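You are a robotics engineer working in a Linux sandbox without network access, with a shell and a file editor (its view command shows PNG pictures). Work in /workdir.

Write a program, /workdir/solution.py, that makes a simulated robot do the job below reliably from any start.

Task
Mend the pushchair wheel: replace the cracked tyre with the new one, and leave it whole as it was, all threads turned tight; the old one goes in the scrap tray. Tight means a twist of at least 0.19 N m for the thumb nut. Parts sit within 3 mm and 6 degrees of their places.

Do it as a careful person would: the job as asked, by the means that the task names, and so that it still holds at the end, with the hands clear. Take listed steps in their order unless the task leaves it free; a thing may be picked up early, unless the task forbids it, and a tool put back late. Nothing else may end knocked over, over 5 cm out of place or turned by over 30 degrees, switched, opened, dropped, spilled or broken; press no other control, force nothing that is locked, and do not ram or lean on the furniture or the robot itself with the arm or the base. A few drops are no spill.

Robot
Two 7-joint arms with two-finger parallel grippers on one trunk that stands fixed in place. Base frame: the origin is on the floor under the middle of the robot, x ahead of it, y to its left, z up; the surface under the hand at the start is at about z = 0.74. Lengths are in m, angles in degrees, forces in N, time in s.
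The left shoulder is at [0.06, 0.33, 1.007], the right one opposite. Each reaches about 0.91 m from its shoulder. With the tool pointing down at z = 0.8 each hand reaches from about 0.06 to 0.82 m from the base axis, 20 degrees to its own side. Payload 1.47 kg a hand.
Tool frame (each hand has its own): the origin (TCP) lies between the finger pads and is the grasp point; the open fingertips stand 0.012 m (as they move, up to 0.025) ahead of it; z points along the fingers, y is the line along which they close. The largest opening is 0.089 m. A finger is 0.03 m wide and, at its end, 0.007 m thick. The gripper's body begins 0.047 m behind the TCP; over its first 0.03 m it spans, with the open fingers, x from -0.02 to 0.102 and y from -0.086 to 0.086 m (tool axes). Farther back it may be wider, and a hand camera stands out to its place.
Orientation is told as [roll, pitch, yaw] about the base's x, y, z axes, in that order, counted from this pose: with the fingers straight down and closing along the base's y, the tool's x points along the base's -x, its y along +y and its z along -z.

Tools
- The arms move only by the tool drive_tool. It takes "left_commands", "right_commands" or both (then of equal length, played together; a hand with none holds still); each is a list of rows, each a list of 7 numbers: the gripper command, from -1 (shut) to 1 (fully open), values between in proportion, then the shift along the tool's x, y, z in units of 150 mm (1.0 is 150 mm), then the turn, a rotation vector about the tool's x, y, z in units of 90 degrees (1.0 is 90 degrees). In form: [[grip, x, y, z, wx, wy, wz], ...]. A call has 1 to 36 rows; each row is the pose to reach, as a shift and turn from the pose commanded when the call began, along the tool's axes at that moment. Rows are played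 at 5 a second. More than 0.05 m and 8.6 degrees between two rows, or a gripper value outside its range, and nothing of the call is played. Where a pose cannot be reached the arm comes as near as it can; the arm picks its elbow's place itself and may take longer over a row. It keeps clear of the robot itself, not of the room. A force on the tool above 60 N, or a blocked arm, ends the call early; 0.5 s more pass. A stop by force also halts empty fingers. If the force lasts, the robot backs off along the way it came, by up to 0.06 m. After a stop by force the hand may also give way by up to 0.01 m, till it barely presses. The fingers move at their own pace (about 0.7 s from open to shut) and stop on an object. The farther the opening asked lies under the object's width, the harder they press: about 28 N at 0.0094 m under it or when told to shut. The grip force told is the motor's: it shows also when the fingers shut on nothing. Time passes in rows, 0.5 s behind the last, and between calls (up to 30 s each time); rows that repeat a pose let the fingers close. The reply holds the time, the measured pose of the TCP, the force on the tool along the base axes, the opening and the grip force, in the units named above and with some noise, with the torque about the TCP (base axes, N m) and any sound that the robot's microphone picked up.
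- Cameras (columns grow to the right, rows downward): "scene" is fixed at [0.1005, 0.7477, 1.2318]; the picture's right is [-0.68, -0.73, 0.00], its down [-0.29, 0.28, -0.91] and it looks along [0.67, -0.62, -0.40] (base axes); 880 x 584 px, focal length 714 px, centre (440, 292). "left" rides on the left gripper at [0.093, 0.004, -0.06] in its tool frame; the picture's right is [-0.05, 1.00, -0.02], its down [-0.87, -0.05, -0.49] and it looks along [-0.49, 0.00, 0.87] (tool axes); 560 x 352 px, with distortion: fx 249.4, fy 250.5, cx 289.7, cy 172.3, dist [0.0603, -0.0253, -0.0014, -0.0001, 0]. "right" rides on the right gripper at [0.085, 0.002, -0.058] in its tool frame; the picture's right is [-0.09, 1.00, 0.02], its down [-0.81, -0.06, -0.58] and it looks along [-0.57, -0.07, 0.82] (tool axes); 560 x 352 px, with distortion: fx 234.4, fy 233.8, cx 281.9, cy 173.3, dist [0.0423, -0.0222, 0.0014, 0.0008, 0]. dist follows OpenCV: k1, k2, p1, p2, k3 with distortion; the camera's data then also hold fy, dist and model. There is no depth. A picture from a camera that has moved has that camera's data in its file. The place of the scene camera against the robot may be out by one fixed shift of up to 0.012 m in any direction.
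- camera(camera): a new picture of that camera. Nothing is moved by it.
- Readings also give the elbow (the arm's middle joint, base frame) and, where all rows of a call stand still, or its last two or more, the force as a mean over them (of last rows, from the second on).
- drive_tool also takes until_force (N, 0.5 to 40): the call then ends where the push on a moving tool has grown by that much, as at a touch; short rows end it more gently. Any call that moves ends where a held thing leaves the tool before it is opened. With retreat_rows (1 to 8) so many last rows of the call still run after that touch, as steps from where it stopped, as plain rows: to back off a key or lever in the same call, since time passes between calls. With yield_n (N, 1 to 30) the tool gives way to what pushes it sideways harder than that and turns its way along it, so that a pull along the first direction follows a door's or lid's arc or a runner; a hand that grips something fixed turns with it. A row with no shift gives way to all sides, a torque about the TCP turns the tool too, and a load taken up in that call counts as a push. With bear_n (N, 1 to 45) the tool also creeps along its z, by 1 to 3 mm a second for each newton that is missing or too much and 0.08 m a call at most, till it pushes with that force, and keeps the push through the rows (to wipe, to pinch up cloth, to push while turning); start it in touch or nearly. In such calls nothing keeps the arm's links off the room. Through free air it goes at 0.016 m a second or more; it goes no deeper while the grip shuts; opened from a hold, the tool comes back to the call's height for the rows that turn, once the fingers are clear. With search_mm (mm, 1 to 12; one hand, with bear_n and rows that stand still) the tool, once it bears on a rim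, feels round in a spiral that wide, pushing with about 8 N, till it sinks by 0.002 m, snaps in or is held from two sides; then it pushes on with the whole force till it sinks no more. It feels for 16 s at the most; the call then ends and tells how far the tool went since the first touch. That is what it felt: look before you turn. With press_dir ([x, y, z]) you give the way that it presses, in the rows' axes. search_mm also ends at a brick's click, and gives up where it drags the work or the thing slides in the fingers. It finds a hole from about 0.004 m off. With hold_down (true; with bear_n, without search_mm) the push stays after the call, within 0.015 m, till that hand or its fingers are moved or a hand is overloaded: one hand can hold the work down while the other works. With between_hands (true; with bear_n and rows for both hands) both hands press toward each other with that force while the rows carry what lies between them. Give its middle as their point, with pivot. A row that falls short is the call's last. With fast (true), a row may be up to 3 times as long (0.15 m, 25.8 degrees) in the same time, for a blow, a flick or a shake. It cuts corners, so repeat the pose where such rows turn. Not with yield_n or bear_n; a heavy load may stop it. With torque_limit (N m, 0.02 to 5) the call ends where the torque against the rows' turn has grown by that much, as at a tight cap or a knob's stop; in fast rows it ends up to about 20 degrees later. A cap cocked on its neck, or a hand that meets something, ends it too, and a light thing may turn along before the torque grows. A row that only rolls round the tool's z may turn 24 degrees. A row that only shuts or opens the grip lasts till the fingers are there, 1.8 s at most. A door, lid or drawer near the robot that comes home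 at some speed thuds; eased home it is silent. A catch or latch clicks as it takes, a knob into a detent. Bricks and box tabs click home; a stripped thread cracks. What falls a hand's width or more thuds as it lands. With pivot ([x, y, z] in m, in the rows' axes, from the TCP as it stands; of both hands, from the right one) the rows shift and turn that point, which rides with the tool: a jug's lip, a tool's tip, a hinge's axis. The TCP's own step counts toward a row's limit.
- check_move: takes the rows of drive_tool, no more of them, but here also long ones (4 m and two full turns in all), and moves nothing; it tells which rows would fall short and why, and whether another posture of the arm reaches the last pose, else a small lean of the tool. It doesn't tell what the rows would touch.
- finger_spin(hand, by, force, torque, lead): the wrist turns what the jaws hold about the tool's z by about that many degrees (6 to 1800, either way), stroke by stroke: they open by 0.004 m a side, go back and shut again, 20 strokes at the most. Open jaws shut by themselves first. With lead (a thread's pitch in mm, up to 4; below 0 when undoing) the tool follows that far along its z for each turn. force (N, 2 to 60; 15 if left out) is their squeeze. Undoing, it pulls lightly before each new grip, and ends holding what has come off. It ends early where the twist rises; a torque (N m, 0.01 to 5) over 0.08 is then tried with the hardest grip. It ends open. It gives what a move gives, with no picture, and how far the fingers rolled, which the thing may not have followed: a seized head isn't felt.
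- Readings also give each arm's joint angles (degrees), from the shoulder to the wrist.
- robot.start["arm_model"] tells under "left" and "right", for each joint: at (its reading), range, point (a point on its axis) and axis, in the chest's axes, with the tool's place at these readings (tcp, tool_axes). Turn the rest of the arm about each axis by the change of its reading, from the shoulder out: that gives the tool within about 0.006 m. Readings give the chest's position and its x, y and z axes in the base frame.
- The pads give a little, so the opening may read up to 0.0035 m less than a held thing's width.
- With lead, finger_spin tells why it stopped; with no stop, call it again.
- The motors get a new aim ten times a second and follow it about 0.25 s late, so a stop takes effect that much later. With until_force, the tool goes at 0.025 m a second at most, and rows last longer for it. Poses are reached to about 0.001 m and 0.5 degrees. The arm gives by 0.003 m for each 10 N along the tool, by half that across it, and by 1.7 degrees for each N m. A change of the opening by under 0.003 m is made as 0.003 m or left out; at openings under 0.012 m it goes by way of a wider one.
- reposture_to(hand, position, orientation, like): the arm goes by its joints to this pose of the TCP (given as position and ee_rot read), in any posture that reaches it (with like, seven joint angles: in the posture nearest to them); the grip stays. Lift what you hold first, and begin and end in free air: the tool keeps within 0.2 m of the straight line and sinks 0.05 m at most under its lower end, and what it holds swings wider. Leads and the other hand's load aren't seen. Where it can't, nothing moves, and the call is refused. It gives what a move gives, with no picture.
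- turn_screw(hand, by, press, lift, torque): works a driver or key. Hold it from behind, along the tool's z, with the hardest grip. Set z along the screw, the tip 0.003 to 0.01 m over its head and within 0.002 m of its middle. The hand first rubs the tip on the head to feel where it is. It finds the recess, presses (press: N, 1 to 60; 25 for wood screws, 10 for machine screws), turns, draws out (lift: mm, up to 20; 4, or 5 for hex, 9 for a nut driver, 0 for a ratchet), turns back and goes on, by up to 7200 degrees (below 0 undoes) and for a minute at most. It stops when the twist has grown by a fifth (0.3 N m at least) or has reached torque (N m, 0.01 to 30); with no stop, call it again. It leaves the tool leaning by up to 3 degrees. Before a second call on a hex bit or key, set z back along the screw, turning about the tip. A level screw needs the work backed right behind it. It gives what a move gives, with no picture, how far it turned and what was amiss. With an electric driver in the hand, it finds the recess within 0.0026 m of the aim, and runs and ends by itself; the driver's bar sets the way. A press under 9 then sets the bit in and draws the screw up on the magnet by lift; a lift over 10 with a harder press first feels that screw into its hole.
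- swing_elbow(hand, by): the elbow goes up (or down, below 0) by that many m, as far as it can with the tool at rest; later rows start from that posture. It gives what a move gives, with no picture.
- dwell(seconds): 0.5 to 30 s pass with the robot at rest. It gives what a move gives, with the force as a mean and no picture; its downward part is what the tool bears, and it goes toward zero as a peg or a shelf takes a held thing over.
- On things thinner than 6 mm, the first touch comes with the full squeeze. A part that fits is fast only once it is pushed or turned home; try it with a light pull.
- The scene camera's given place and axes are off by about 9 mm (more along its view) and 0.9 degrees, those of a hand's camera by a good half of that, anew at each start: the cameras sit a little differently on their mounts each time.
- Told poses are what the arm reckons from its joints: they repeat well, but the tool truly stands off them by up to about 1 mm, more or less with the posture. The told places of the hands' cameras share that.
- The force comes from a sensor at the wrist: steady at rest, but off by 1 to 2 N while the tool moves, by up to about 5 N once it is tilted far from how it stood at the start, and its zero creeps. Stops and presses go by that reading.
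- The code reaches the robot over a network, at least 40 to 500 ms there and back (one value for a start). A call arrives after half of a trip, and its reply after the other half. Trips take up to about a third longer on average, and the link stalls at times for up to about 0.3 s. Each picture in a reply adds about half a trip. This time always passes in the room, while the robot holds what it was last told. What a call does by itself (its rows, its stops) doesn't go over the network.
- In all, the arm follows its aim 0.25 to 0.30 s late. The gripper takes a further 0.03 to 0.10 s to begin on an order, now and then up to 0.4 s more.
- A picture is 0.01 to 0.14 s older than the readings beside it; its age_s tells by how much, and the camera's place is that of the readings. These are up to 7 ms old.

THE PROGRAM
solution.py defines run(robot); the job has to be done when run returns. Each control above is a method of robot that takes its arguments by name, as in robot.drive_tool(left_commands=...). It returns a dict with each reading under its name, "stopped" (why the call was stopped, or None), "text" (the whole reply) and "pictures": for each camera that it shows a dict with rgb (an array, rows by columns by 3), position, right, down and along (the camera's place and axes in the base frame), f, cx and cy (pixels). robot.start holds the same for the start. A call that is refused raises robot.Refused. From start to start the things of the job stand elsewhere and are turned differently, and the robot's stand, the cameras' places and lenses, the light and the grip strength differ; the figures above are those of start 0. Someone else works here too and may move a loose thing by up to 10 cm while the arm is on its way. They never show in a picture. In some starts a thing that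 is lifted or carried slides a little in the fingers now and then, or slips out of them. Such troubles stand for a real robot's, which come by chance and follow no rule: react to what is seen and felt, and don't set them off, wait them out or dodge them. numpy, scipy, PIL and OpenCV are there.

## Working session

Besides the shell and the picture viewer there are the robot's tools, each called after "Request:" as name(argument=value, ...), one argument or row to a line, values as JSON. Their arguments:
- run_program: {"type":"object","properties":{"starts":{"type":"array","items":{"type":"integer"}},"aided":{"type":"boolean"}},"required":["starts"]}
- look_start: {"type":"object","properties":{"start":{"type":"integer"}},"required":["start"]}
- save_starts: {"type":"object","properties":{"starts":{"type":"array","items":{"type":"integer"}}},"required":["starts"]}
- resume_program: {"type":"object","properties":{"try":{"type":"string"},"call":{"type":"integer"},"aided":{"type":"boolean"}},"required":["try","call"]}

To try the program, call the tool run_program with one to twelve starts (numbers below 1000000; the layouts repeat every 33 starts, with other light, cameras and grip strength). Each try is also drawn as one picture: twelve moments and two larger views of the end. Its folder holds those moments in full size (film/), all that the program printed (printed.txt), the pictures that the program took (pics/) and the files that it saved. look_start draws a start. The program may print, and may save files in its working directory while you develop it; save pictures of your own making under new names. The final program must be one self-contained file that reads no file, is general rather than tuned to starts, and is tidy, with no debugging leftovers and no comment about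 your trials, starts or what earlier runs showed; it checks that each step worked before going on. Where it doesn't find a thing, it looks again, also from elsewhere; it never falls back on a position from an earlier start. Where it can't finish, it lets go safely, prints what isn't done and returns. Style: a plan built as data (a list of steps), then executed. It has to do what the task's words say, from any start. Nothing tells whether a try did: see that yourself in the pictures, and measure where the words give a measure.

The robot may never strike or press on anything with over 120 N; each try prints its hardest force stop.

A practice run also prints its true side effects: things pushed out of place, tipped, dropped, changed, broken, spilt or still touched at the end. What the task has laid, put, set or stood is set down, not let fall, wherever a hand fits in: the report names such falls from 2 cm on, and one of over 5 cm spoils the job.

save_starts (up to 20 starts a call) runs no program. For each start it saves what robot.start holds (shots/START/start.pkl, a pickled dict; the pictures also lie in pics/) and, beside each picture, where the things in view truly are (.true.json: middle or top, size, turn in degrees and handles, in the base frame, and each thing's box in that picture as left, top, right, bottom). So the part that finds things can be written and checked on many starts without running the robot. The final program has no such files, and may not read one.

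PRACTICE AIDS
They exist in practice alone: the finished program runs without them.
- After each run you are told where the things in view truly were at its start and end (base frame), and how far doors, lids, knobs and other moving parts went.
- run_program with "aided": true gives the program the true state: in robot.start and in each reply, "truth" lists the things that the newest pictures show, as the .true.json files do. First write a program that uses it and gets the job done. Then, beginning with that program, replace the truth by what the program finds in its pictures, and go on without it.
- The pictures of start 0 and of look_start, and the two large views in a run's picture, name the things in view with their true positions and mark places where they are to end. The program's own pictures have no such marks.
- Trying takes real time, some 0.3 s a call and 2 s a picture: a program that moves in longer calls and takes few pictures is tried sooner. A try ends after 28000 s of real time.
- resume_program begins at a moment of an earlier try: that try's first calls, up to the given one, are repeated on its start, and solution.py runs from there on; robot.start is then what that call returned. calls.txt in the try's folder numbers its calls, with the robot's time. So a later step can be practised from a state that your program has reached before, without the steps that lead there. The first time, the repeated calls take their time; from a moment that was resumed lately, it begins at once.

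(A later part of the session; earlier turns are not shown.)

Request:
run_program(
  starts=[6],
  aided=true,
)

```text
start 6: the program ran to its end; ended at 785 s after 289 calls; force stops 0; side effects: none; picture: runs/013_start6/film.png
truly, at the start (base frame, m): new tyre middle [0.686, 0.392, 0.751], turned 28.0 degrees; outer rim middle [0.71, 0.136, 0.812], turned -82.0 degrees; hub cap middle [0.71, 0.136, 0.849], turned -82.0 degrees; cracked tyre middle [0.71, 0.136, 0.795], turned -82.0 degrees; scrap top [0.655, -0.113, 0.74], turned -111.0 degrees; scrap tray middle [0.655, -0.113, 0.75], turned -111.0 degrees
truly, at the end (base frame, m): new tyre middle [0.71, 0.137, 0.795], turned 6.0 degrees; outer rim middle [0.71, 0.136, 0.812], turned -82.0 degrees; hub cap middle [0.71, 0.136, 0.849], turned -60.0 degrees; cracked tyre middle [0.656, -0.115, 0.755], turned -150.0 degrees
cap False 0.00 [-152.2   45.9  128.8] lean 0.1 yaw 19.9 err [-138.1 -103.6  127.5] tilt 0 yaw -40.0
  [  699] v085 spot hub cap True 0.93 [-12.4 148.9   0. ] lean 0.0 yaw 19.9 err [ 1.7 -0.7 -1.2] tilt 0 yaw -40.0
  [  699] roomiest hub cap [-12.4 148.9   0. ] turn -60 side 
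  [  702] v086 spot hub cap True 0.93 [-14.  149.7  -0. ] lean 0.0 yaw 19.9 err [ 0.1  0.1 -1.3] tilt 0 yaw -40.0
  [  705] feel False rel [-0.1 -0.1 -0.2] h 27.8 F [0.  0.1 0.6] gap 60.0
  [  711] v088 hold hub cap True 0.93/0.93 [ 0.3 -0.2 28.3] lean [-0.2  0.2] gap 39.6 err [-0.9 -0.1 -1.1] tilt 0 yaw -40.0
  [  711] roomiest hub cap [ 0.  0. 97.] turn -60 side 
  [  713] v089 hold hub cap True 0.86/0.86 [ 0.4 -0.1 27.8] lean [-0.1  0.1] gap 39.6 err [-0.4  0.5 -0.5] tilt 0 yaw -60.0
  [  715] v090 hold hub cap True 0.83/0.83 [ 0.4 -0.1 28.2] lean [-0.1  0.1] gap 39.6 err [-0.1 -0.1 -0.9] tilt 0 yaw -60.0
  [  721] feel True rel [-0.   0.1  3.8] h 124.0 F [-0.2  0.3  0.8] gap 39.6
  [  725] v091 spot hub cap True 0.89 [ 0.1 -0.3 95.9] lean 0.0 yaw -0.2 err [ 0.2 -0.8 -0.3] tilt 0 yaw -60.0
  [  734] drive_tool ['until_force'] ['heard: snap'] p [  0.4  -0.1 155.5] yaw -77 F [-12.1   3.5  24.8] gap 0.0
  [  734] feel False rel [ 0.4 -0.1 19.7] h 155.5 F [-12.1   3.5  24.8] gap 0.0
Trying to fit the hub cap and press it home: the left arm fell short: out of reach
== lift the hand clear 735
== fit the hub cap and press it home 737
  [  739] v092 spot hub cap True 0.92 [-0.1 -0.3 94.2] lean 0.2 yaw -0.2 err [ 0.  -0.8 -1.1] tilt 0 yaw -60.0
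  [  748] feel False rel [ 1.  -0.2 19.9] h 155.7 F [-11.8   3.4  24.9] gap 0.0
Trying to fit the hub cap and press it home: the left arm fell short: out of reach
== lift the hand clear 749
== fit the hub cap and press it home 751
  [  753] v093 spot hub cap True 0.90 [-0.  -0.2 94.6] lean 0.1 yaw -0.2 err [ 0.1 -0.8 -0.7] tilt 0 yaw -60.0
  [  762] feel False rel [ 0.5 -0.  19.8] h 155.6 F [-10.3   2.8  23.7] gap 0.0
Trying to fit the hub cap and press it home: the left arm fell short: out of reach
== lift the hand clear 763
== fit the hub cap and press it home 765
  [  767] v094 spot hub cap True 0.93 [-0.1 -0.1 94.1] lean 0.1 yaw -0.2 err [-0.  -0.7 -1.2] tilt 0 yaw -60.0
  [  777] feel True rel [ 0.3  0.1 19.9] h 155.7 F [-0.8  0.7  2.7] gap 0.0
  [  780] v095 spot hub cap True 0.91 [ 0.1 -0.2 94.4] lean 0.1 yaw -0.2 err [ 0.2 -0.8 -0.8] tilt 0 yaw -60.0
== take the hands clear 780
The wheel is mended, and the cracked tyre lies in the scrap tray.
```

```bash
cd /workdir; sed -n '/== fit the new tyre/,/v085/p' runs/013_start6/printed.txt | cut -c1-235; grep -n "Trying" runs/013_start6/printed.txt
```

```text
== fit the new tyre 404
  [  408] v050 spot new tyre True 0.90 [-23.8 255.8  -0.4] lean 0.0 yaw -0.0 err [ 0.3 -0.8 -0.6] tilt 0 yaw 28.0
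  [  408] roomiest new tyre [-23.8 255.8  -0.4] turn -60 side 1.0
  [  410] v051 spot new tyre True 0.80 [-24. 256.   0.] lean 0.0 yaw -0.0 err [ 0.1 -0.5 -0.2] tilt 0 yaw 28.0
  [  412] feel False rel [-0.7  0.  -0.1] h 47.5 F [0.4 0.3 0.6] gap 39.9
  [  417] v053 hold new tyre True 0.44/0.62 [ 1.5 59.  44.2] lean [-2.5  0.3] gap 20.4 err [-0.2  1.2  0.3] tilt 3 yaw 28.0
  [  417] roomiest new tyre [ 0.  0. 44.] turn -60 side 1.0
  [  420] v054 hold new tyre True 0.61/0.62 [ 0.6 59.2 44.5] lean [-3.1  0.5] gap 20.4 err [ 0.2 -0.2  0.1] tilt 1 yaw 6.0
  [  422] v055 hold new tyre True 0.63/0.63 [-0.2 59.6 45.1] lean [-3.4  0.2] gap 20.4 err [ 0.7 -0.7 -1.2] tilt 1 yaw 6.0
  [  427] feel True rel [-0.7 -0.   4. ] h 91.7 F [-0.4  0.7  0.7] gap 20.1
  [  431] v056 spot new tyre True 0.81 [ 0.1 -0.  43.4] lean 0.4 yaw -22.3 err [ 0.2 -1.6 -0.8] tilt 0 yaw 6.0
== fit the outer rim 431
  [  434] v057 spot outer rim True 0.97 [-241.1 -124.2    0.2] lean 0.0 yaw -27.0 err [-0.  -0.8 -0.1] tilt 0 yaw -109.0
  [  434] roomiest outer rim [-241.1 -124.2    0.2] turn -60 side 
  [  436] v058 spot outer rim True 0.86 [-241.4 -124.    -0. ] lean 0.0 yaw -27.1 err [-0.3 -0.6 -0.3] tilt 0 yaw -109.0
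  [  439] feel False rel [-0.5 -0.1 -0.6] h 47.9 F [0.1 0.5 0.5] gap 42.3
  [  444] v060 hold outer rim True 0.94/0.94 [-0.2  0.2 49.1] lean [-0.1 -0.5] gap 27.5 err [-0.6  0.  -1. ] tilt 0 yaw -109.0
  [  444] roomiest outer rim [ 0.  0. 60.] turn -60 side 
  [  447] v061 hold outer rim True 0.92/0.92 [ 0.1 -0.1 49.2] lean [-0.1 -0.6] gap 27.5 err [-0.2 -0.5 -0.8] tilt 0 yaw -82.0
  [  449] v062 hold outer rim True 0.92/0.92 [-0.3 -0.2 49.4] lean [-0.1 -0.5] gap 27.5 err [-0.5 -0.3 -0.9] tilt 0 yaw -82.0
  [  459] feel True rel [-0.5 -0.1  4.4] h 108.8 F [0.5 0.5 0.8] gap 27.5
  [  463] v063 spot outer rim True 0.84 [ 0.1  0.2 59.9] lean 0.6 yaw 0.2 err [ 0.2 -0.3 -0.3] tilt 0 yaw -82.0
== fit the spacer 463
  [  466] v064 spot spacer True 0.95 [-101.9  126.2   -0. ] lean 0.0 yaw 9.6 err [ 0.2 -0.3 -0.3] tilt 0 yaw -78.0
  [  466] roomiest spacer [-101.9  126.2   -0. ] turn -60 side 
  [  468] v065 spot spacer True 0.89 [-102.5  126.8    0. ] lean 0.0 yaw 9.6 err [-0.4  0.2 -0.2] tilt 0 yaw -78.0
  [  470] feel False rel [0.2 0.1 0.5] h 28.1 F [0.1 0.6 0.6] gap 41.7
  [  475] v067 hold spacer True 0.97/0.97 [-0.   0.1 27.8] lean [ 0.1 -0.1] gap 21.6 err [-0.4 -0.4 -0.6] tilt 0 yaw -78.0
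  [  475] roomiest spacer [ 0.  0. 92.] turn -60 side 
  [  478] v068 hold spacer True 0.97/0.97 [-0.  -0.  28.3] lean [-0.  -0.3] gap 21.6 err [ 0.2 -0.7 -1. ] tilt 0 yaw -87.0
  [  480] v069 hold spacer True 0.96/0.96 [-0.1 -0.  28.2] lean [-0.1 -0.2] gap 21.6 err [-0.3  0.  -0.9] tilt 0 yaw -87.0
  [  486] feel True rel [ 0.  -0.   4.8] h 120.0 F [0.2 0.8 1.1] gap 21.6
  [  490] v070 spot spacer True 0.83 [ 0.1  0.  92.5] lean 0.1 yaw 0.0 err [ 0.2 -0.5  0.2] tilt 0 yaw -87.0
== fit the thumb nut and turn it tight 490
  [  492] v071 spot thumb nut True 0.98 [-151.3  -44.7   -0. ] lean 0.0 yaw -8.9 err [-0.2 -1.2 -0.3] tilt 0 yaw 135.0
  [  492] roomiest thumb nut [-151.3  -44.7   -0. ] turn -10 side 
  [  496] v072 spot thumb nut True 0.99 [-151.7  -44.1    0. ] lean 0.0 yaw -8.9 err [-0.6 -0.7 -0.2] tilt 0 yaw 135.0
  [  498] feel False rel [0.4 0.1 0.6] h 27.7 F [0.3 0.5 0.6] gap 44.4
  [  504] v074 hold thumb nut True 0.99/0.99 [ 0.2 -0.1 27.9] lean [-0.3 -0.3] gap 29.6 err [ 0.  -0.5 -1.2] tilt 0 yaw 135.0
  [  504] roomiest thumb nut [  0.   0. 111.] turn -60 side 
  [  506] v075 hold thumb nut True 0.98/0.98 [ 0.3 -0.  27.5] lean [-0.2 -0.3] gap 29.6 err [-0.1  0.2 -1.2] tilt 0 yaw 94.0
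  [  508] v076 hold thumb nut True 0.99/0.99 [ 0.4 -0.  27.6] lean [-0.3 -0.3] gap 29.6 err [-0.4 -0.1 -0.9] tilt 0 yaw 94.0
  [  512] feel True rel [-0.6  0.1  4.8] h 138.4 F [0.1 0.7 0.6] gap 29.6
  [  516] v077 spot thumb nut True 0.82 [ -0.1   0.1 110.7] lean 0.1 yaw -50.1 err [ 0.  -0.5 -0.5] tilt 0 yaw 93.0
  [  581] finger_spin ['hand', 'by', 'force', 'lead', 'torque'] ['fingers rolled: 1190.0', 'strokes: 7'] p [ -0.8   0.3 133.7] yaw -77 F [0.3 0.3 0.7] gap 44.4
  [  642] finger_spin ['hand', 'by', 'force', 'lead', 'torque'] ['fingers rolled: 900.0', 'strokes: 6'] p [ -0.3   0.7 130.5] yaw -367 F [0.2 0.2 0.4] gap 44.4
  [  666] finger_spin ['hand', 'by', 'force', 'lead', 'torque'] ['fingers rolled: 85.0', 'strokes: 3', 'stopped: the twist at the wrist rose to the torque asked for'] p [ -0.3  -0.6 129.6] yaw -367 F [-0.1  0.2  0.6] gap 42.3
  [  677] twist at release [-3.  4. 30.]
  [  680] tight done
== fit the hub cap and press it home 680
  [  682] v081 spot hub cap True 0.93 [-151.5   45.5   -0.1] lean 0.0 yaw 19.8 err [ 0.6 -1.1 -1.3] tilt 0 yaw -62.0
  [  682] roomiest hub cap [-151.5   45.5   -0.1] turn -40 side 
  [  684] v082 spot hub cap True 0.94 [-151.8   45.7   -0.1] lean 0.0 yaw 19.8 err [ 0.3 -0.8 -1.4] tilt 0 yaw -62.0
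  [  687] feel False rel [-0.5 -0.7 -0.1] h 27.8 F [-0.1  0.1  0.6] gap 60.4
Trying to fit the hub cap and press it home: the left arm fell short: stopped in row 14 (left hand): the held thing left the tool; the commanded pose is now the measured one
== lift the hand clear 692
== fit the hub cap and press it home 694
  [  696] v084 spot hub cap False 0.00 [-152.2   45.9  128.8] lean 0.1 yaw 19.9 err [-138.1 -103.6  127.5] tilt 0 yaw -40.0
  [  699] v085 spot hub cap True 0.93 [-12.4 148.9   0. ] lean 0.0 yaw 19.9 err [ 1.7 -0.7 -1.2] tilt 0 yaw -40.0
128:Trying to fit the hub cap and press it home: the left arm fell short: stopped in row 14 (left hand): the held thing left the tool; the commanded pose is now the measured one
144:Trying to fit the hub cap and press it home: the left arm fell short: out of reach
149:Trying to fit the hub cap and press it home: the left arm fell short: out of reach
154:Trying to fit the hub cap and press it home: the left arm fell short: out of reach
```

View /workdir/runs/013_start6/film.png

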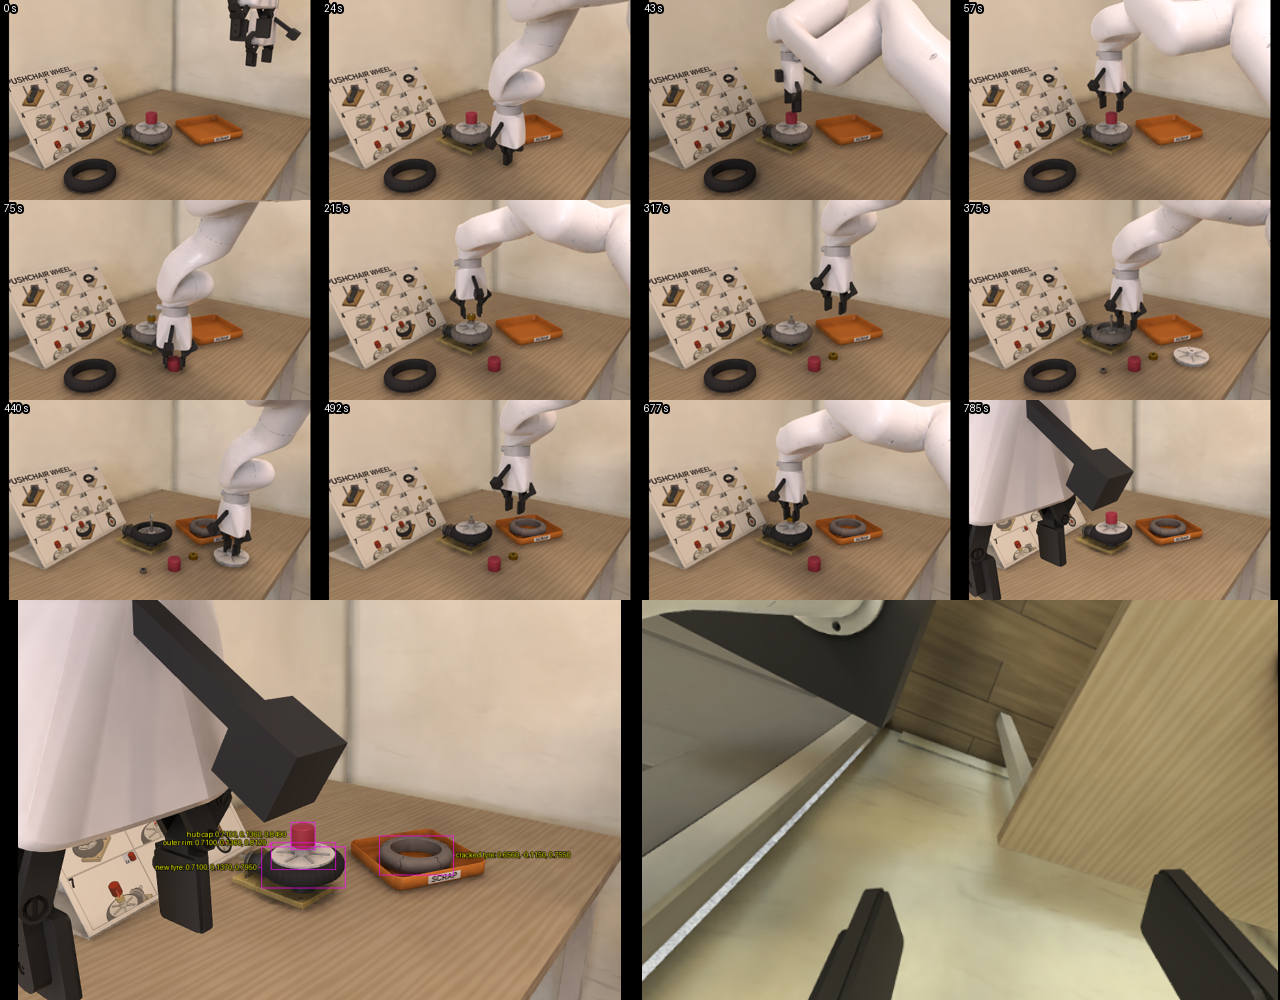

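```bash
cd /workdir/dev && cat build.sh && wc -l head.py arm.py vision.py things.py job.py debug.py && cat head.py arm.py
```

```text
#!/bin/bash
cd /workdir/dev
if [ "$1" = final ]; then cat head.py arm.py vision.py things.py job.py > ../solution.py; else cat head.py arm.py vision.py things.py job.py debug.py > ../solution.py; fi
python3 -c "import ast;ast.parse(open('/workdir/solution.py').read())" && (python3 -m pyflakes ../solution.py 2>/dev/null; wc -l ../solution.py)
   84 head.py
  130 arm.py
  272 vision.py
   53 things.py
  586 job.py
   68 debug.py
 1193 total
"""Mends the pushchair wheel: strips it, swaps the tyre and builds it up again.

Lengths are in metres and angles in degrees, unless they are rotation vectors. A thing's "foot" is the
middle of its underside.
"""
from collections import namedtuple
from dataclasses import dataclass, replace

import cv2
import numpy as np
from scipy.ndimage import binary_opening, distance_transform_edt
from scipy.spatial import cKDTree
from scipy.spatial.transform import Rotation

# ---------------------------------------------------------------- geometry

UP = np.array([0.0, 0.0, 1.0])
UPRIGHT = np.eye(3)
TOOL_DOWN = np.diag([-1.0, 1.0, -1.0])


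class Trouble(Exception):
    """A step did not work out."""


def unit(vectors):
    return vectors / np.maximum(np.linalg.norm(vectors, axis=-1, keepdims=True), 1e-12)


def turned(rotation_vector):
    return Rotation.from_rotvec(rotation_vector).as_matrix()


def tool_axes(angles):
    return Rotation.from_euler("xyz", angles, degrees=True).as_matrix() @ TOOL_DOWN


def heading(degrees):
    return np.array([np.cos(np.radians(degrees)), np.sin(np.radians(degrees)), 0.0])


def bearing(vector):
    return float(np.degrees(np.arctan2(vector[1], vector[0])))


def wrap(angle, period=360.0):
    return (angle + period / 2) % period - period / 2


def apart(a, b):
    """The level distance between places."""
    return np.linalg.norm(np.asarray(a)[..., :2] - np.asarray(b)[..., :2], axis=-1)


def at_height(place, z):
    return np.array([place[0], place[1], z])


def lean(axes):
    return float(np.degrees(np.arccos(np.clip(axes[2, 2], -1, 1))))


def level_grid(middle, reach, pitch, levels=(0.0,)):
    steps = np.arange(-round(reach / pitch), round(reach / pitch) + 1) * pitch
    return middle + np.stack(np.meshgrid(steps, steps, levels, indexing="ij"), -1).reshape(-1, 3)


def ring(radius, height, count, phase=0.0):
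    angles = phase + np.linspace(0, 2 * np.pi, count, endpoint=False)
    return np.stack([radius * np.cos(angles), radius * np.sin(angles), np.full(count, height)], -1)


def ray_radii(points, eye, bottom, top):
    """How near to and how far from the z axis the lines of sight run between two heights."""
    ray = eye - points
    rise = np.where(np.abs(ray[:, 2]) < 1e-9, 1e-9, ray[:, 2])
    a, b = (bottom - points[:, 2]) / rise, (top - points[:, 2]) / rise
    enter, leave = np.clip(np.minimum(a, b), 0, 1), np.clip(np.maximum(a, b), 0, 1)
    nearest = -(points[:, :2] * ray[:, :2]).sum(-1) / np.maximum((ray[:, :2] ** 2).sum(-1), 1e-12)
    radii = [np.linalg.norm(points[:, :2] + t[:, None] * ray[:, :2], axis=-1)
             for t in (np.clip(nearest, enter, leave), enter, leave)]
    crosses = leave - enter > 1e-4
    return np.where(crosses, radii[0], np.inf), np.where(crosses, np.maximum(radii[1], radii[2]), 0.0)


# ---------------------------------------------------------------- arms

FULL_GAP = 0.089
SHOULDERS = {"left": np.array([0.06, 0.33, 1.007]), "right": np.array([0.06, -0.33, 1.007])}
FEELING_OPTIONS = {"until_force", "bear_n", "torque_limit"}


def tip_length(gap):
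    """How far the fingertips stand ahead of the TCP at this opening."""
    return float(np.interp(gap, [0, 0.02, 0.03, 0.045, 0.06, 0.089],
                           [0.0248, 0.0257, 0.0253, 0.0241, 0.0217, 0.0128]))


def hand_underside(gap):
    """Points on the fingertips, the knuckles, the gripper's body and its camera, in the tool's axes."""
    fingers = [(x, side * (gap / 2 + outer), z) for x in (-0.016, 0, 0.016) for side in (-1, 1)
               for outer, z in ((0, 0.025), (0.012, 0.025), (0.03, -0.015), (0.045, -0.015))]
    body = [(x, y, -0.045) for x in np.linspace(-0.025, 0.06, 5) for y in np.linspace(-0.086, 0.086, 9)]
    camera = [(x, y, -0.04) for x in (0.08, 0.1, 0.12) for y in np.linspace(-0.04, 0.04, 5)]
    return np.array(fingers + body + camera)


class Arm:
    """One arm, moved to poses in the base frame: a place and [roll, pitch, yaw], the yaw unwrapped."""

    def __init__(self, robot, side, readings):
        self.robot, self.side, self.readings = robot, side, readings
        self.shoulder = SHOULDERS[side]
        self.grip = 1.0
        self.mount = np.zeros(6)
        self.sounds = []
        self.resync()

    def read(self, name):
        return np.array(self.readings[f"{self.side}_{name}"], float)

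    @property
    def place(self):
        return self.read("position")

    @property
    def axes(self):
        return tool_axes(self.read("ee_rot"))

    @property
    def gap(self):
        return float(self.read("finger_gap"))

    @property
    def yaw(self):
        return float(self.aim_angles[2])

    def azimuth(self, place):
        return bearing(place - self.shoulder)

    def spare_reach(self, places, z):
        """How much farther out than these places the hand could go at this height, pointing down."""
        wrist_rise = z + 0.247 - self.shoulder[2]
        return 0.076 + np.sqrt(max(0.649 ** 2 - wrist_rise ** 2, 0.0)) - apart(places, self.shoulder)

    def resync(self):
        """Takes the measured pose for the commanded one; the last joint tells which turn the yaw is in."""
        self.aim, self.aim_angles, self.arrivals = self.place, self.read("ee_rot"), 0
        wrist = self.read("joint angles")[6] * (1 if self.side == "left" else -1)
        guess = self.azimuth(self.aim) + wrist - 180
        self.aim_angles[2] = guess + wrap(self.aim_angles[2] - guess)

    def call(self, control, **arguments):
        reply = getattr(self.robot, control)(**arguments)
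        self.readings.update(reply)
        self.sounds += [line for line in reply["text"].splitlines() if line.startswith("heard")]
        return reply

    def play(self, poses, **options):
        """Plays (place, angles) rows. Returns why they were stopped, which only rows that feel may be."""
        axes = tool_axes(self.aim_angles)
        rows = []
        for place, angles in poses:
            turn = Rotation.from_matrix(axes.T @ tool_axes(angles)).as_rotvec(degrees=True)
            rows.append([float(v) for v in (self.grip, *(axes.T @ (place - self.aim) / 0.15), *(turn / 90))])
        stopped = self.call("drive_tool", **{f"{self.side}_commands": rows}, **options)["stopped"]
        feeling, way = FEELING_OPTIONS & set(options), np.linalg.norm(poses[-1][0] - self.aim)
        self.aim, self.aim_angles = poses[-1]
        miss = self.place - self.aim
        if stopped or "bear_n" in options or np.linalg.norm(miss) > 0.015:
            self.resync()
            if not feeling:
                raise Trouble(f"the {self.side} arm fell short: {stopped or 'out of reach'}")
        elif way > 0.005 and not feeling:
            # Rows count from the commanded pose, which a stop loses: the mean miss since then restores it.
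            self.arrivals += 1
            self.aim = self.aim + miss / self.arrivals
            self.aim_angles = self.aim_angles + wrap(self.read("ee_rot") - self.aim_angles) / self.arrivals
        return stopped

    def move(self, *places, angles=None, gap=None, step=0.04, rest=0, **options):
        """Goes along straight lines through the places, turning on the way to the first."""
        if gap is not None:
            self.grip = float(np.clip(2 * gap / FULL_GAP - 1, -1, 1))
        angles = self.aim_angles if angles is None else np.array(angles, float)
        poses = [(self.aim, self.aim_angles)]
        for place in places or [self.aim]:
            start, start_angles = poses[-1]
            way, turn = place - start, angles - start_angles
            count = int(max(1, np.ceil(np.linalg.norm(way) / step), np.ceil(np.abs(turn).sum() / 8)))
            poses += [(start + way * k / count, start_angles + turn * k / count) for k in [*range(1, count + 1), count]]
        poses = poses[1:-1] + [poses[-1]] * rest
        while poses:
            count = 1
            while count < min(36, len(poses)) and np.abs(poses[count][1] - self.aim_angles).sum() < 170:
                count += 1
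            stopped = self.play(poses[:count], **options)
            if stopped:
                return stopped
            poses = poses[count:]
        return None

    def feel_down(self, lowest, force=3.0, step=0.002):
        """Sinks straight onto a place. Returns whether something was touched on the way."""
        over = at_height(lowest, max(self.aim[2], lowest[2]))
        return bool(self.move(over, lowest, step=step, until_force=force))

    def spin(self, **options):
        """Turns what lies between the jaws, stroke by stroke. Returns why that ended, if it ended early."""
        stopped = self.call("finger_spin", hand=self.side, **options)["stopped"]
        self.resync()
        self.grip = -1.0 if self.read("finger_force") > 5 else 2 * self.gap / FULL_GAP - 1
        return stopped or ""
```

```bash
cd /workdir/dev && cat vision.py things.py
```

```text
# ---------------------------------------------------------------- seeing

Sighting = namedtuple("Sighting", "share foot axes")
UNSEEN = Sighting(0.0, None, None)


def sample(image, pixels, border=cv2.BORDER_REPLICATE):
    flat = np.clip(pixels, -9, 2000).astype(np.float32).reshape(-1, 2)
    grid = np.resize(flat, (len(flat) // 1000 + 1, 1000, 2))
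    values = cv2.remap(image, grid, None, cv2.INTER_LINEAR, borderMode=border)
    return values.reshape(-1, *image.shape[2:])[:len(flat)].reshape(pixels.shape[:-1] + image.shape[2:])


class View:
    """A picture with its camera and, for a hand's camera, the pose and the opening of that hand."""

    def __init__(self, picture, hand=None, mount=np.zeros(6)):
        self.picture, self.hand, self.tyre_in_hand = picture, hand, None
        self.rgb = np.asarray(picture["rgb"], np.float32)
        red, green, blue = np.moveaxis(cv2.GaussianBlur(self.rgb, (0, 0), 0.7), -1, 0)
        self.channels = np.dstack([(red + green + blue) / 3, 0.9 * (red - green), 0.9 * ((red + green) / 2 - blue)])
        across, down = (cv2.Sobel(self.channels, cv2.CV_32F, *order, scale=1 / 8) for order in ((1, 0), (0, 1)))
        tensor = np.dstack([(across ** 2 - down ** 2).sum(-1), (2 * across * down).sum(-1)])
        tensor = cv2.GaussianBlur(tensor, (0, 0), 0.8)
        self.edge_directions = tensor / (np.linalg.norm(tensor, axis=-1, keepdims=True) + 4.0)
        u, _, v = np.linalg.svd(np.array([picture["right"], picture["down"], picture["along"]], float))
        self.told_axes = u @ v
        self.remount(mount)

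    def remount(self, mount):
        """Corrects the told camera by a shift and a turn in its own axes."""
        self.position = np.asarray(self.picture["position"], float) + self.told_axes.T @ mount[:3]
        self.axes = turned(mount[3:]) @ self.told_axes

    def project(self, points):
        local = (points - self.position) @ self.axes.T
        depth = np.maximum(local[..., 2], 1e-3)
        x, y = local[..., 0] / depth, local[..., 1] / depth
        if "dist" in self.picture:
            k1, k2, p1, p2 = self.picture["dist"][:4]
            r2 = np.minimum(x * x + y * y, 2.5)
            radial = 1 + k1 * r2 + k2 * r2 * r2
            x, y = (x * radial + 2 * p1 * x * y + p2 * (r2 + 2 * x * x),
                    y * radial + p1 * (r2 + 2 * y * y) + 2 * p2 * x * y)
        f = self.picture["f"]
        return np.stack([f * x + self.picture["cx"], self.picture.get("fy", f) * y + self.picture["cy"]], -1) - 0.5

    def shows(self, points):
        """Which points lie in the picture, and behind neither the fingers nor a tyre that they hold."""
        pixels = self.project(points)
        height, width = self.rgb.shape[:2]
        seen = ((pixels >= 3) & (pixels <= [width - 4, height - 4])).all(-1)
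        if self.hand:
            place, axes, gap = self.hand
            start, eye = (points - place) @ axes, (self.position - place) @ axes
            inverse = 1 / (eye - start + 1e-12)
            for side in (-1, 1):
                for wide, inner, outer, short in ((0.0165, -0.0003, 0.010, -0.001), (0.0165, -0.0003, 0.018, 0.008),
                                                  (0.019, -0.012, 0.045, 0.042)):
                    a = (np.array([-wide, side * (gap / 2 + inner), -0.06]) - start) * inverse
                    b = (np.array([wide, side * (gap / 2 + outer), tip_length(gap) - short]) - start) * inverse
                    enter, leave = np.minimum(a, b).max(-1), np.maximum(a, b).min(-1)
                    seen &= ~((leave > enter) & (leave > 0) & (enter < 1))
        if self.tyre_in_hand:
            foot, axes = self.tyre_in_hand
            near, far = ray_radii((points - foot) @ axes, (self.position - foot) @ axes, 0, 0.03)
            seen &= (near > 0.072) | (far < 0.048)
        return seen

    def coloured(self, hue=(-180, 180), saturation=(0, 1), value=(0, 1)):
        """A mask of the pixels whose colour lies in these ranges."""
        h, s, v = np.moveaxis(cv2.cvtColor(cv2.GaussianBlur(self.rgb, (0, 0), 1) / 255, cv2.COLOR_RGB2HSV), -1, 0)
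        inside = [(low <= x) & (x <= high) for x, (low, high) in ((wrap(h), hue), (s, saturation), (v, value))]
        return np.all(inside, axis=0).astype(np.float32)

    def find_edges(self, pixels, normals, span):
        """Per pixel: the offset along its normal of the strongest colour edge nearby, and its strength."""
        offsets = np.arange(-span - 1.0, span + 1.01, 0.5)
        along = normals @ [[0, 1], [-1, 0]]
        lines = pixels[:, None] + offsets[None, :, None] * normals[:, None]
        profile = sum(sample(self.channels, lines + k * along[:, None]) for k in (-1, 0, 1)) / 3
        slope = np.linalg.norm(profile[:, 2:] - profile[:, :-2], axis=-1)
        offsets, middle, before, after = offsets[2:-2], slope[:, 1:-1], slope[:, :-2], slope[:, 2:]
        peaks = (middle >= before) & (middle > after)
        rows, best = np.arange(len(pixels)), np.argmax(peaks * middle * np.exp(-0.7 * (offsets / span) ** 2), 1)
        a, b, c = before[rows, best], middle[rows, best], after[rows, best]
        fine = 0.25 * (a - c) / np.minimum(a - 2 * b + c, -1e-6)
        return offsets[best] + np.clip(fine, -0.25, 0.25), b * peaks[rows, best]


@dataclass(frozen=True, eq=False)
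class Round:
    """A turned shape in its own axes, with its foot at the origin.

    top and circles are (radius, height): where its colour shows, and its edges. drums, which hide what
    lies behind them, and the bore are (radius, bottom, top). tread is (ring radius, tube radius, height).
    """

    top: tuple
    circles: list
    drums: list = ()
    bore: tuple = None
    tread: tuple = None

    @property
    def face(self):
        return ring(*self.top, 8)

    def contour(self, eye):
        """Points and tangents of the edges that an eye at this place sees."""
        points, tangents = [], []
        facing = np.arctan2(eye[1], eye[0])
        for radius, height in self.circles:
            out = ring(1.0, 0.0, int(24 + 1200 * radius), facing)
            points.append(radius * out + height * UP)
            tangents.append(np.cross(UP, out))
        for radius, bottom, top in self.drums:
            spread = np.arccos(min(1.0, radius / max(np.hypot(eye[0], eye[1]), 1e-9)))
            heights = np.arange(bottom + 0.002, top - 0.001, 0.002)
            if spread > 0.8 and (radius, bottom) in self.circles:
                for angle in (facing - spread, facing + spread):
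                    points.append(radius * heading(np.degrees(angle)) + heights[:, None] * UP)
                    tangents.append(np.tile(UP, (len(heights), 1)))
        inner = sum(map(len, points))
        if self.tread:
            radius, tube, height = self.tread
            out = ring(1.0, 0.0, 110)
            sight = eye - radius * out - height * UP
            across, upward = (sight * out).sum(-1), sight[:, 2]
            graze = np.arctan2(upward, across) - np.arccos(np.minimum(1.0, tube / np.hypot(across, upward)))
            points.append((radius + tube * np.cos(graze))[:, None] * out + (height + tube * np.sin(graze))[:, None] * UP)
            tangents.append(np.gradient(points[-1], axis=0))
        points, tangents = np.vstack(points), np.vstack(tangents)
        seen = np.ones(len(points), bool)
        for radius, bottom, top in self.drums:
            seen &= ray_radii(points, eye, bottom, top)[0] > radius - 0.0002
        if self.bore:
            seen[:inner] &= ray_radii(points[:inner], eye, *self.bore[1:])[1] < self.bore[0] + 0.0002
        return points[seen], unit(tangents[seen])


class Square:
    """The top edge of a square tray with round corners."""

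    def __init__(self, half, corner, height):
        straight = np.linspace(corner - half, half - corner, 30)
        angles = np.linspace(0, np.pi / 2, 7)[1:-1]
        quarter = np.vstack([np.stack([half + 0 * straight, straight], -1),
                             half - corner + corner * np.stack([np.cos(angles), np.sin(angles)], -1)])
        flat = np.vstack([quarter @ np.linalg.matrix_power([[0, 1], [-1, 0]], k) for k in range(4)])
        self.points = np.column_stack([flat, np.full(len(flat), height)])
        self.tangents = unit(np.roll(self.points, -1, 0) - np.roll(self.points, 1, 0))
        self.face = ring(0.85 * half, height / 2, 12)

    def contour(self, eye):
        return self.points, self.tangents


def match_contours(views, shape, pose_of, slack, spans=(5, 3, 2, 1.5), mount_of=None):
    """Fits numbers, which pose_of turns into a foot and axes, so that the shape's contour meets the edges.

    slack tells how far each number may stray from nought. Returns the numbers and the share of the
    contour that lies on an edge.
    """
    slack = np.array(slack, float)
    numbers, share = np.zeros(len(slack)), 0.0

    def posed(values):
        for view in views if mount_of else ():
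            view.remount(mount_of(values))
        return pose_of(values)

    def misses(values):
        foot, axes = posed(values)
        return np.concatenate([(view.project(foot + points @ axes.T) * normals).sum(-1) - targets
                               for view, points, normals, targets, _ in marks])

    for span in spans:
        foot, axes = posed(numbers)
        marks = []
        for view in views:
            points, tangents = shape.contour((view.position - foot) @ axes)
            seen = view.shows(foot + points @ axes.T)
            if seen.sum() < max(15, 0.3 * len(seen)):
                return numbers, 0.0
            points, tangents = points[seen], tangents[seen]
            pixels = view.project(foot + points @ axes.T)
            normals = unit(view.project(foot + (points + 1e-4 * tangents) @ axes.T) - pixels) @ [[0, 1], [-1, 0]]
            offsets, strength = view.find_edges(pixels, normals, span)
            marks.append((view, points, normals, (pixels * normals).sum(-1) + offsets, strength))
        strength = np.concatenate([mark[4] for mark in marks])
        for _ in range(3):
            miss = misses(numbers)
            slopes = np.stack([(misses(numbers + step) - miss) / 1e-5 for step in 1e-5 * np.eye(len(slack))], -1)
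            weights = np.clip(strength / 8 - 0.15, 0, 1) / (1 + (miss / (0.4 * span)) ** 2) ** 2
            numbers = numbers - np.linalg.solve(slopes.T @ (weights[:, None] * slopes) + np.diag(slack ** -2),
                                                slopes.T @ (weights * miss) + numbers / slack ** 2)
        pixels_per_metre = views[0].picture["f"] / np.linalg.norm(views[0].position - foot)
        share = float(np.mean((np.abs(misses(numbers)) < max(0.9, 0.0006 * pixels_per_metre)) & (strength > 2.5)))
    return numbers, share


def fit_pose(view, shape, foot, axes, slack, frame=UPRIGHT):
    """Refines a pose; slack holds three shifts and three turns (radians) along the frame's axes."""
    def pose_of(numbers):
        return foot + frame @ numbers[:3], turned(frame @ numbers[3:]) @ axes

    numbers, share = match_contours([view], shape, pose_of, np.maximum(slack, 1e-5))
    return Sighting(share, *pose_of(numbers))


def search(view, shape, colour, feet, slack, attitudes=(UPRIGHT,), frame=UPRIGHT):
    """Tries the shape at all these feet where its colour shows, and refines the likeliest poses."""
    mask = view.coloured(**colour)
    misses = np.zeros(len(feet))
    for point in shape.face:
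        misses += 1 - sample(mask, view.project(feet + point), cv2.BORDER_CONSTANT)
        feet, misses = (kept[misses < len(shape.face) - 4.2] for kept in (feet, misses))
    tiles = np.floor(feet[:, :2] / 0.05) @ [1, 1000]
    likely = []
    for tile in (feet[tiles == number] for number in np.unique(tiles)):
        for axes in attitudes:
            points, tangents = (v @ axes.T for v in shape.contour((view.position - tile.mean(0)) @ axes))
            ends = [view.project(tile.mean(0) + points + length * tangents) for length in (0, 1e-4)]
            x, y = unit(ends[1] - ends[0]).T
            edges = sample(view.edge_directions, view.project(tile[:, None] + points), cv2.BORDER_CONSTANT)
            scores = (edges * np.stack([y * y - x * x, -2 * x * y], -1)).sum(-1).mean(-1)
            likely.append(Sighting(scores.max(), tile[scores.argmax()], axes))
    likely.sort(key=lambda sighting: -sighting.share)
    return best_of(fit_pose(view, shape, foot, axes, slack, frame) for score, foot, axes in likely[:4] if score > 0.12)


def best_of(sightings):
    return max(sightings, key=lambda sighting: sighting.share, default=UNSEEN)


def spoke_angle(views, foot):
    """The bearing of the outer rim's six spokes, from the edges that run out from its middle."""
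    points = np.concatenate([ring(radius, 0.02, 240) for radius in np.arange(0.024, 0.044, 0.002)])
    wave, total = np.exp(6j * np.arctan2(points[:, 1], points[:, 0])), 0
    for view in views:
        light = sample(view.channels, view.project(foot + points))[:, 0].reshape(-1, 240)
        edges = np.minimum(np.abs(np.roll(light, 1, 1) - np.roll(light, -1, 1)), 12).ravel()
        seen = view.shows(foot + points) & (ray_radii(points, view.position - foot, 0.018, 0.072)[0] > 0.022)
        total += (edges[seen] - edges[seen].mean()) @ wave[seen] if seen.any() else 0
    return float(np.degrees(np.angle(total)) / 6)


class TableMap:
    """Where a picture shows bare table, apart from the known (foot, radius) things, and where clutter."""

    PITCH = 0.01

    def __init__(self, view, middle, known):
        self.cells = level_grid(middle, 0.5, self.PITCH)
        colours = sample(cv2.GaussianBlur(view.rgb, (0, 0), 1.5), view.project(self.cells)) + 1
        light, tint = np.log(colours.sum(-1)), colours / colours.sum(-1, keepdims=True)
        seen = view.shows(self.cells)
        taken = np.any([apart(self.cells, foot) < radius for foot, radius in known], axis=0)
        usual = seen & ~taken & (apart(self.cells, middle) < 0.3) & (self.cells[:, 0] < middle[0])
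        odd = seen & ~taken & ((np.linalg.norm(tint - np.median(tint[usual], 0), axis=-1) > 0.035)
                               | (np.abs(light - np.median(light[usual])) > 0.55))
        side = int(np.sqrt(len(self.cells)))
        odd = binary_opening(odd.reshape(side, side), np.ones((2, 2)))
        self.room = self.PITCH * distance_transform_edt(seen.reshape(side, side) & ~odd).ravel()
        heights = np.minimum(0.015 + 1.5 * self.PITCH * distance_transform_edt(odd)[odd], 0.27)
        self.clutter = self.cells[odd.ravel()] + heights[:, None] * UP

    def cluttered(self, places):
        return cKDTree(self.clutter[:, :2]).query(places[:, :2], distance_upper_bound=self.PITCH)[0] < self.PITCH


# ---------------------------------------------------------------- the things

AXLE_TOP = 0.124
THREAD_PITCH_MM = 1.5
TRAY_FLOOR = 0.004

RED = dict(hue=(-28, 24), saturation=(0.45, 1), value=(0.1, 1))
ORANGE = dict(hue=(5, 42), saturation=(0.5, 1), value=(0.2, 1))
BRASS = dict(hue=(20, 70), saturation=(0.4, 1))
GREY = dict(saturation=(0, 0.42), value=(0.12, 1))
BLACK = dict(value=(0, 0.32))


@dataclass(frozen=True, eq=False)
class Part:
    name: str
    shape: Round
    colour: dict
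    radius: float
    height: float
    seat: float  # of its foot over the table, on the finished wheel
    width: float  # between the fingers that hold it
    opening: float  # of the fingers that go round it
    depth: float  # of its foot under the TCP
    offset: float = 0.0  # of its axis beside the TCP: a tyre is taken by its wall
    entry: float = AXLE_TOP  # of its foot over the table, where it begins to slide on
    proud: float = 0.0  # over its seat, until it is turned or pressed home


def bush(radius, height):
    return Round(((radius + 0.0053) / 2, height), [(radius, 0), (radius, height), (0.0053, height)],
                 drums=[(radius, 0, height)])


CAP_SHAPE = Round((0.012, 0.034), [(0.02, 0), (0.02, 0.0318)], drums=[(0.02, 0, 0.0318)])
RIM_SHAPE = Round((0.035, 0.018), [(0.055, 0.018), (0.0135, 0.032), (0.0053, 0.032)], drums=[(0.0135, 0.018, 0.032)])
TYRE_SHAPE = Round((0.061, 0.028), [(0.05, 0.0013), (0.05, 0.028)], bore=(0.05, 0.0013, 0.028),
                   tread=(0.0575, 0.015, 0.0156))
WHEEL_SHAPE = Round((0.012, 0.129), [(0.055, 0.078), (0.02, 0.095), (0.02, 0.1268)],
                    drums=[(0.02, 0.095, 0.1268), (0.055, 0.06, 0.078)], tread=(0.0575, 0.015, 0.0596))
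FLANGE_SHAPE = Round((0.035, 0.078), [(0.055, 0.078)], drums=[(0.022, 0.092, 0.132)])
TRAY_SHAPE = Square(0.1, 0.018, 0.028)

CAP = Part("hub cap", CAP_SHAPE, RED, 0.02, 0.036, seat=0.095, width=0.0395, opening=0.06, depth=0.028, proud=0.002)
NUT = Part("thumb nut", bush(0.0148, 0.014), BRASS, 0.015, 0.014, seat=0.102, width=0.0285, opening=0.045,
           depth=0.027, proud=0.009)
SPACER = Part("spacer", bush(0.011, 0.01), GREY, 0.011, 0.01, seat=0.092, width=0.0215, opening=0.04, depth=0.0275)
RIM = Part("outer rim", RIM_SHAPE, GREY, 0.055, 0.032, seat=0.06, width=0.027, opening=0.042, depth=0.0485)
OLD_TYRE, NEW_TYRE = (Part(name, TYRE_SHAPE, colour, 0.072, 0.03, seat=0.044, width=0.0215, opening=0.04,
                           depth=0.0475, offset=0.061, entry=0.058)
                      for name, colour in (("cracked tyre", GREY), ("new tyre", BLACK)))
```

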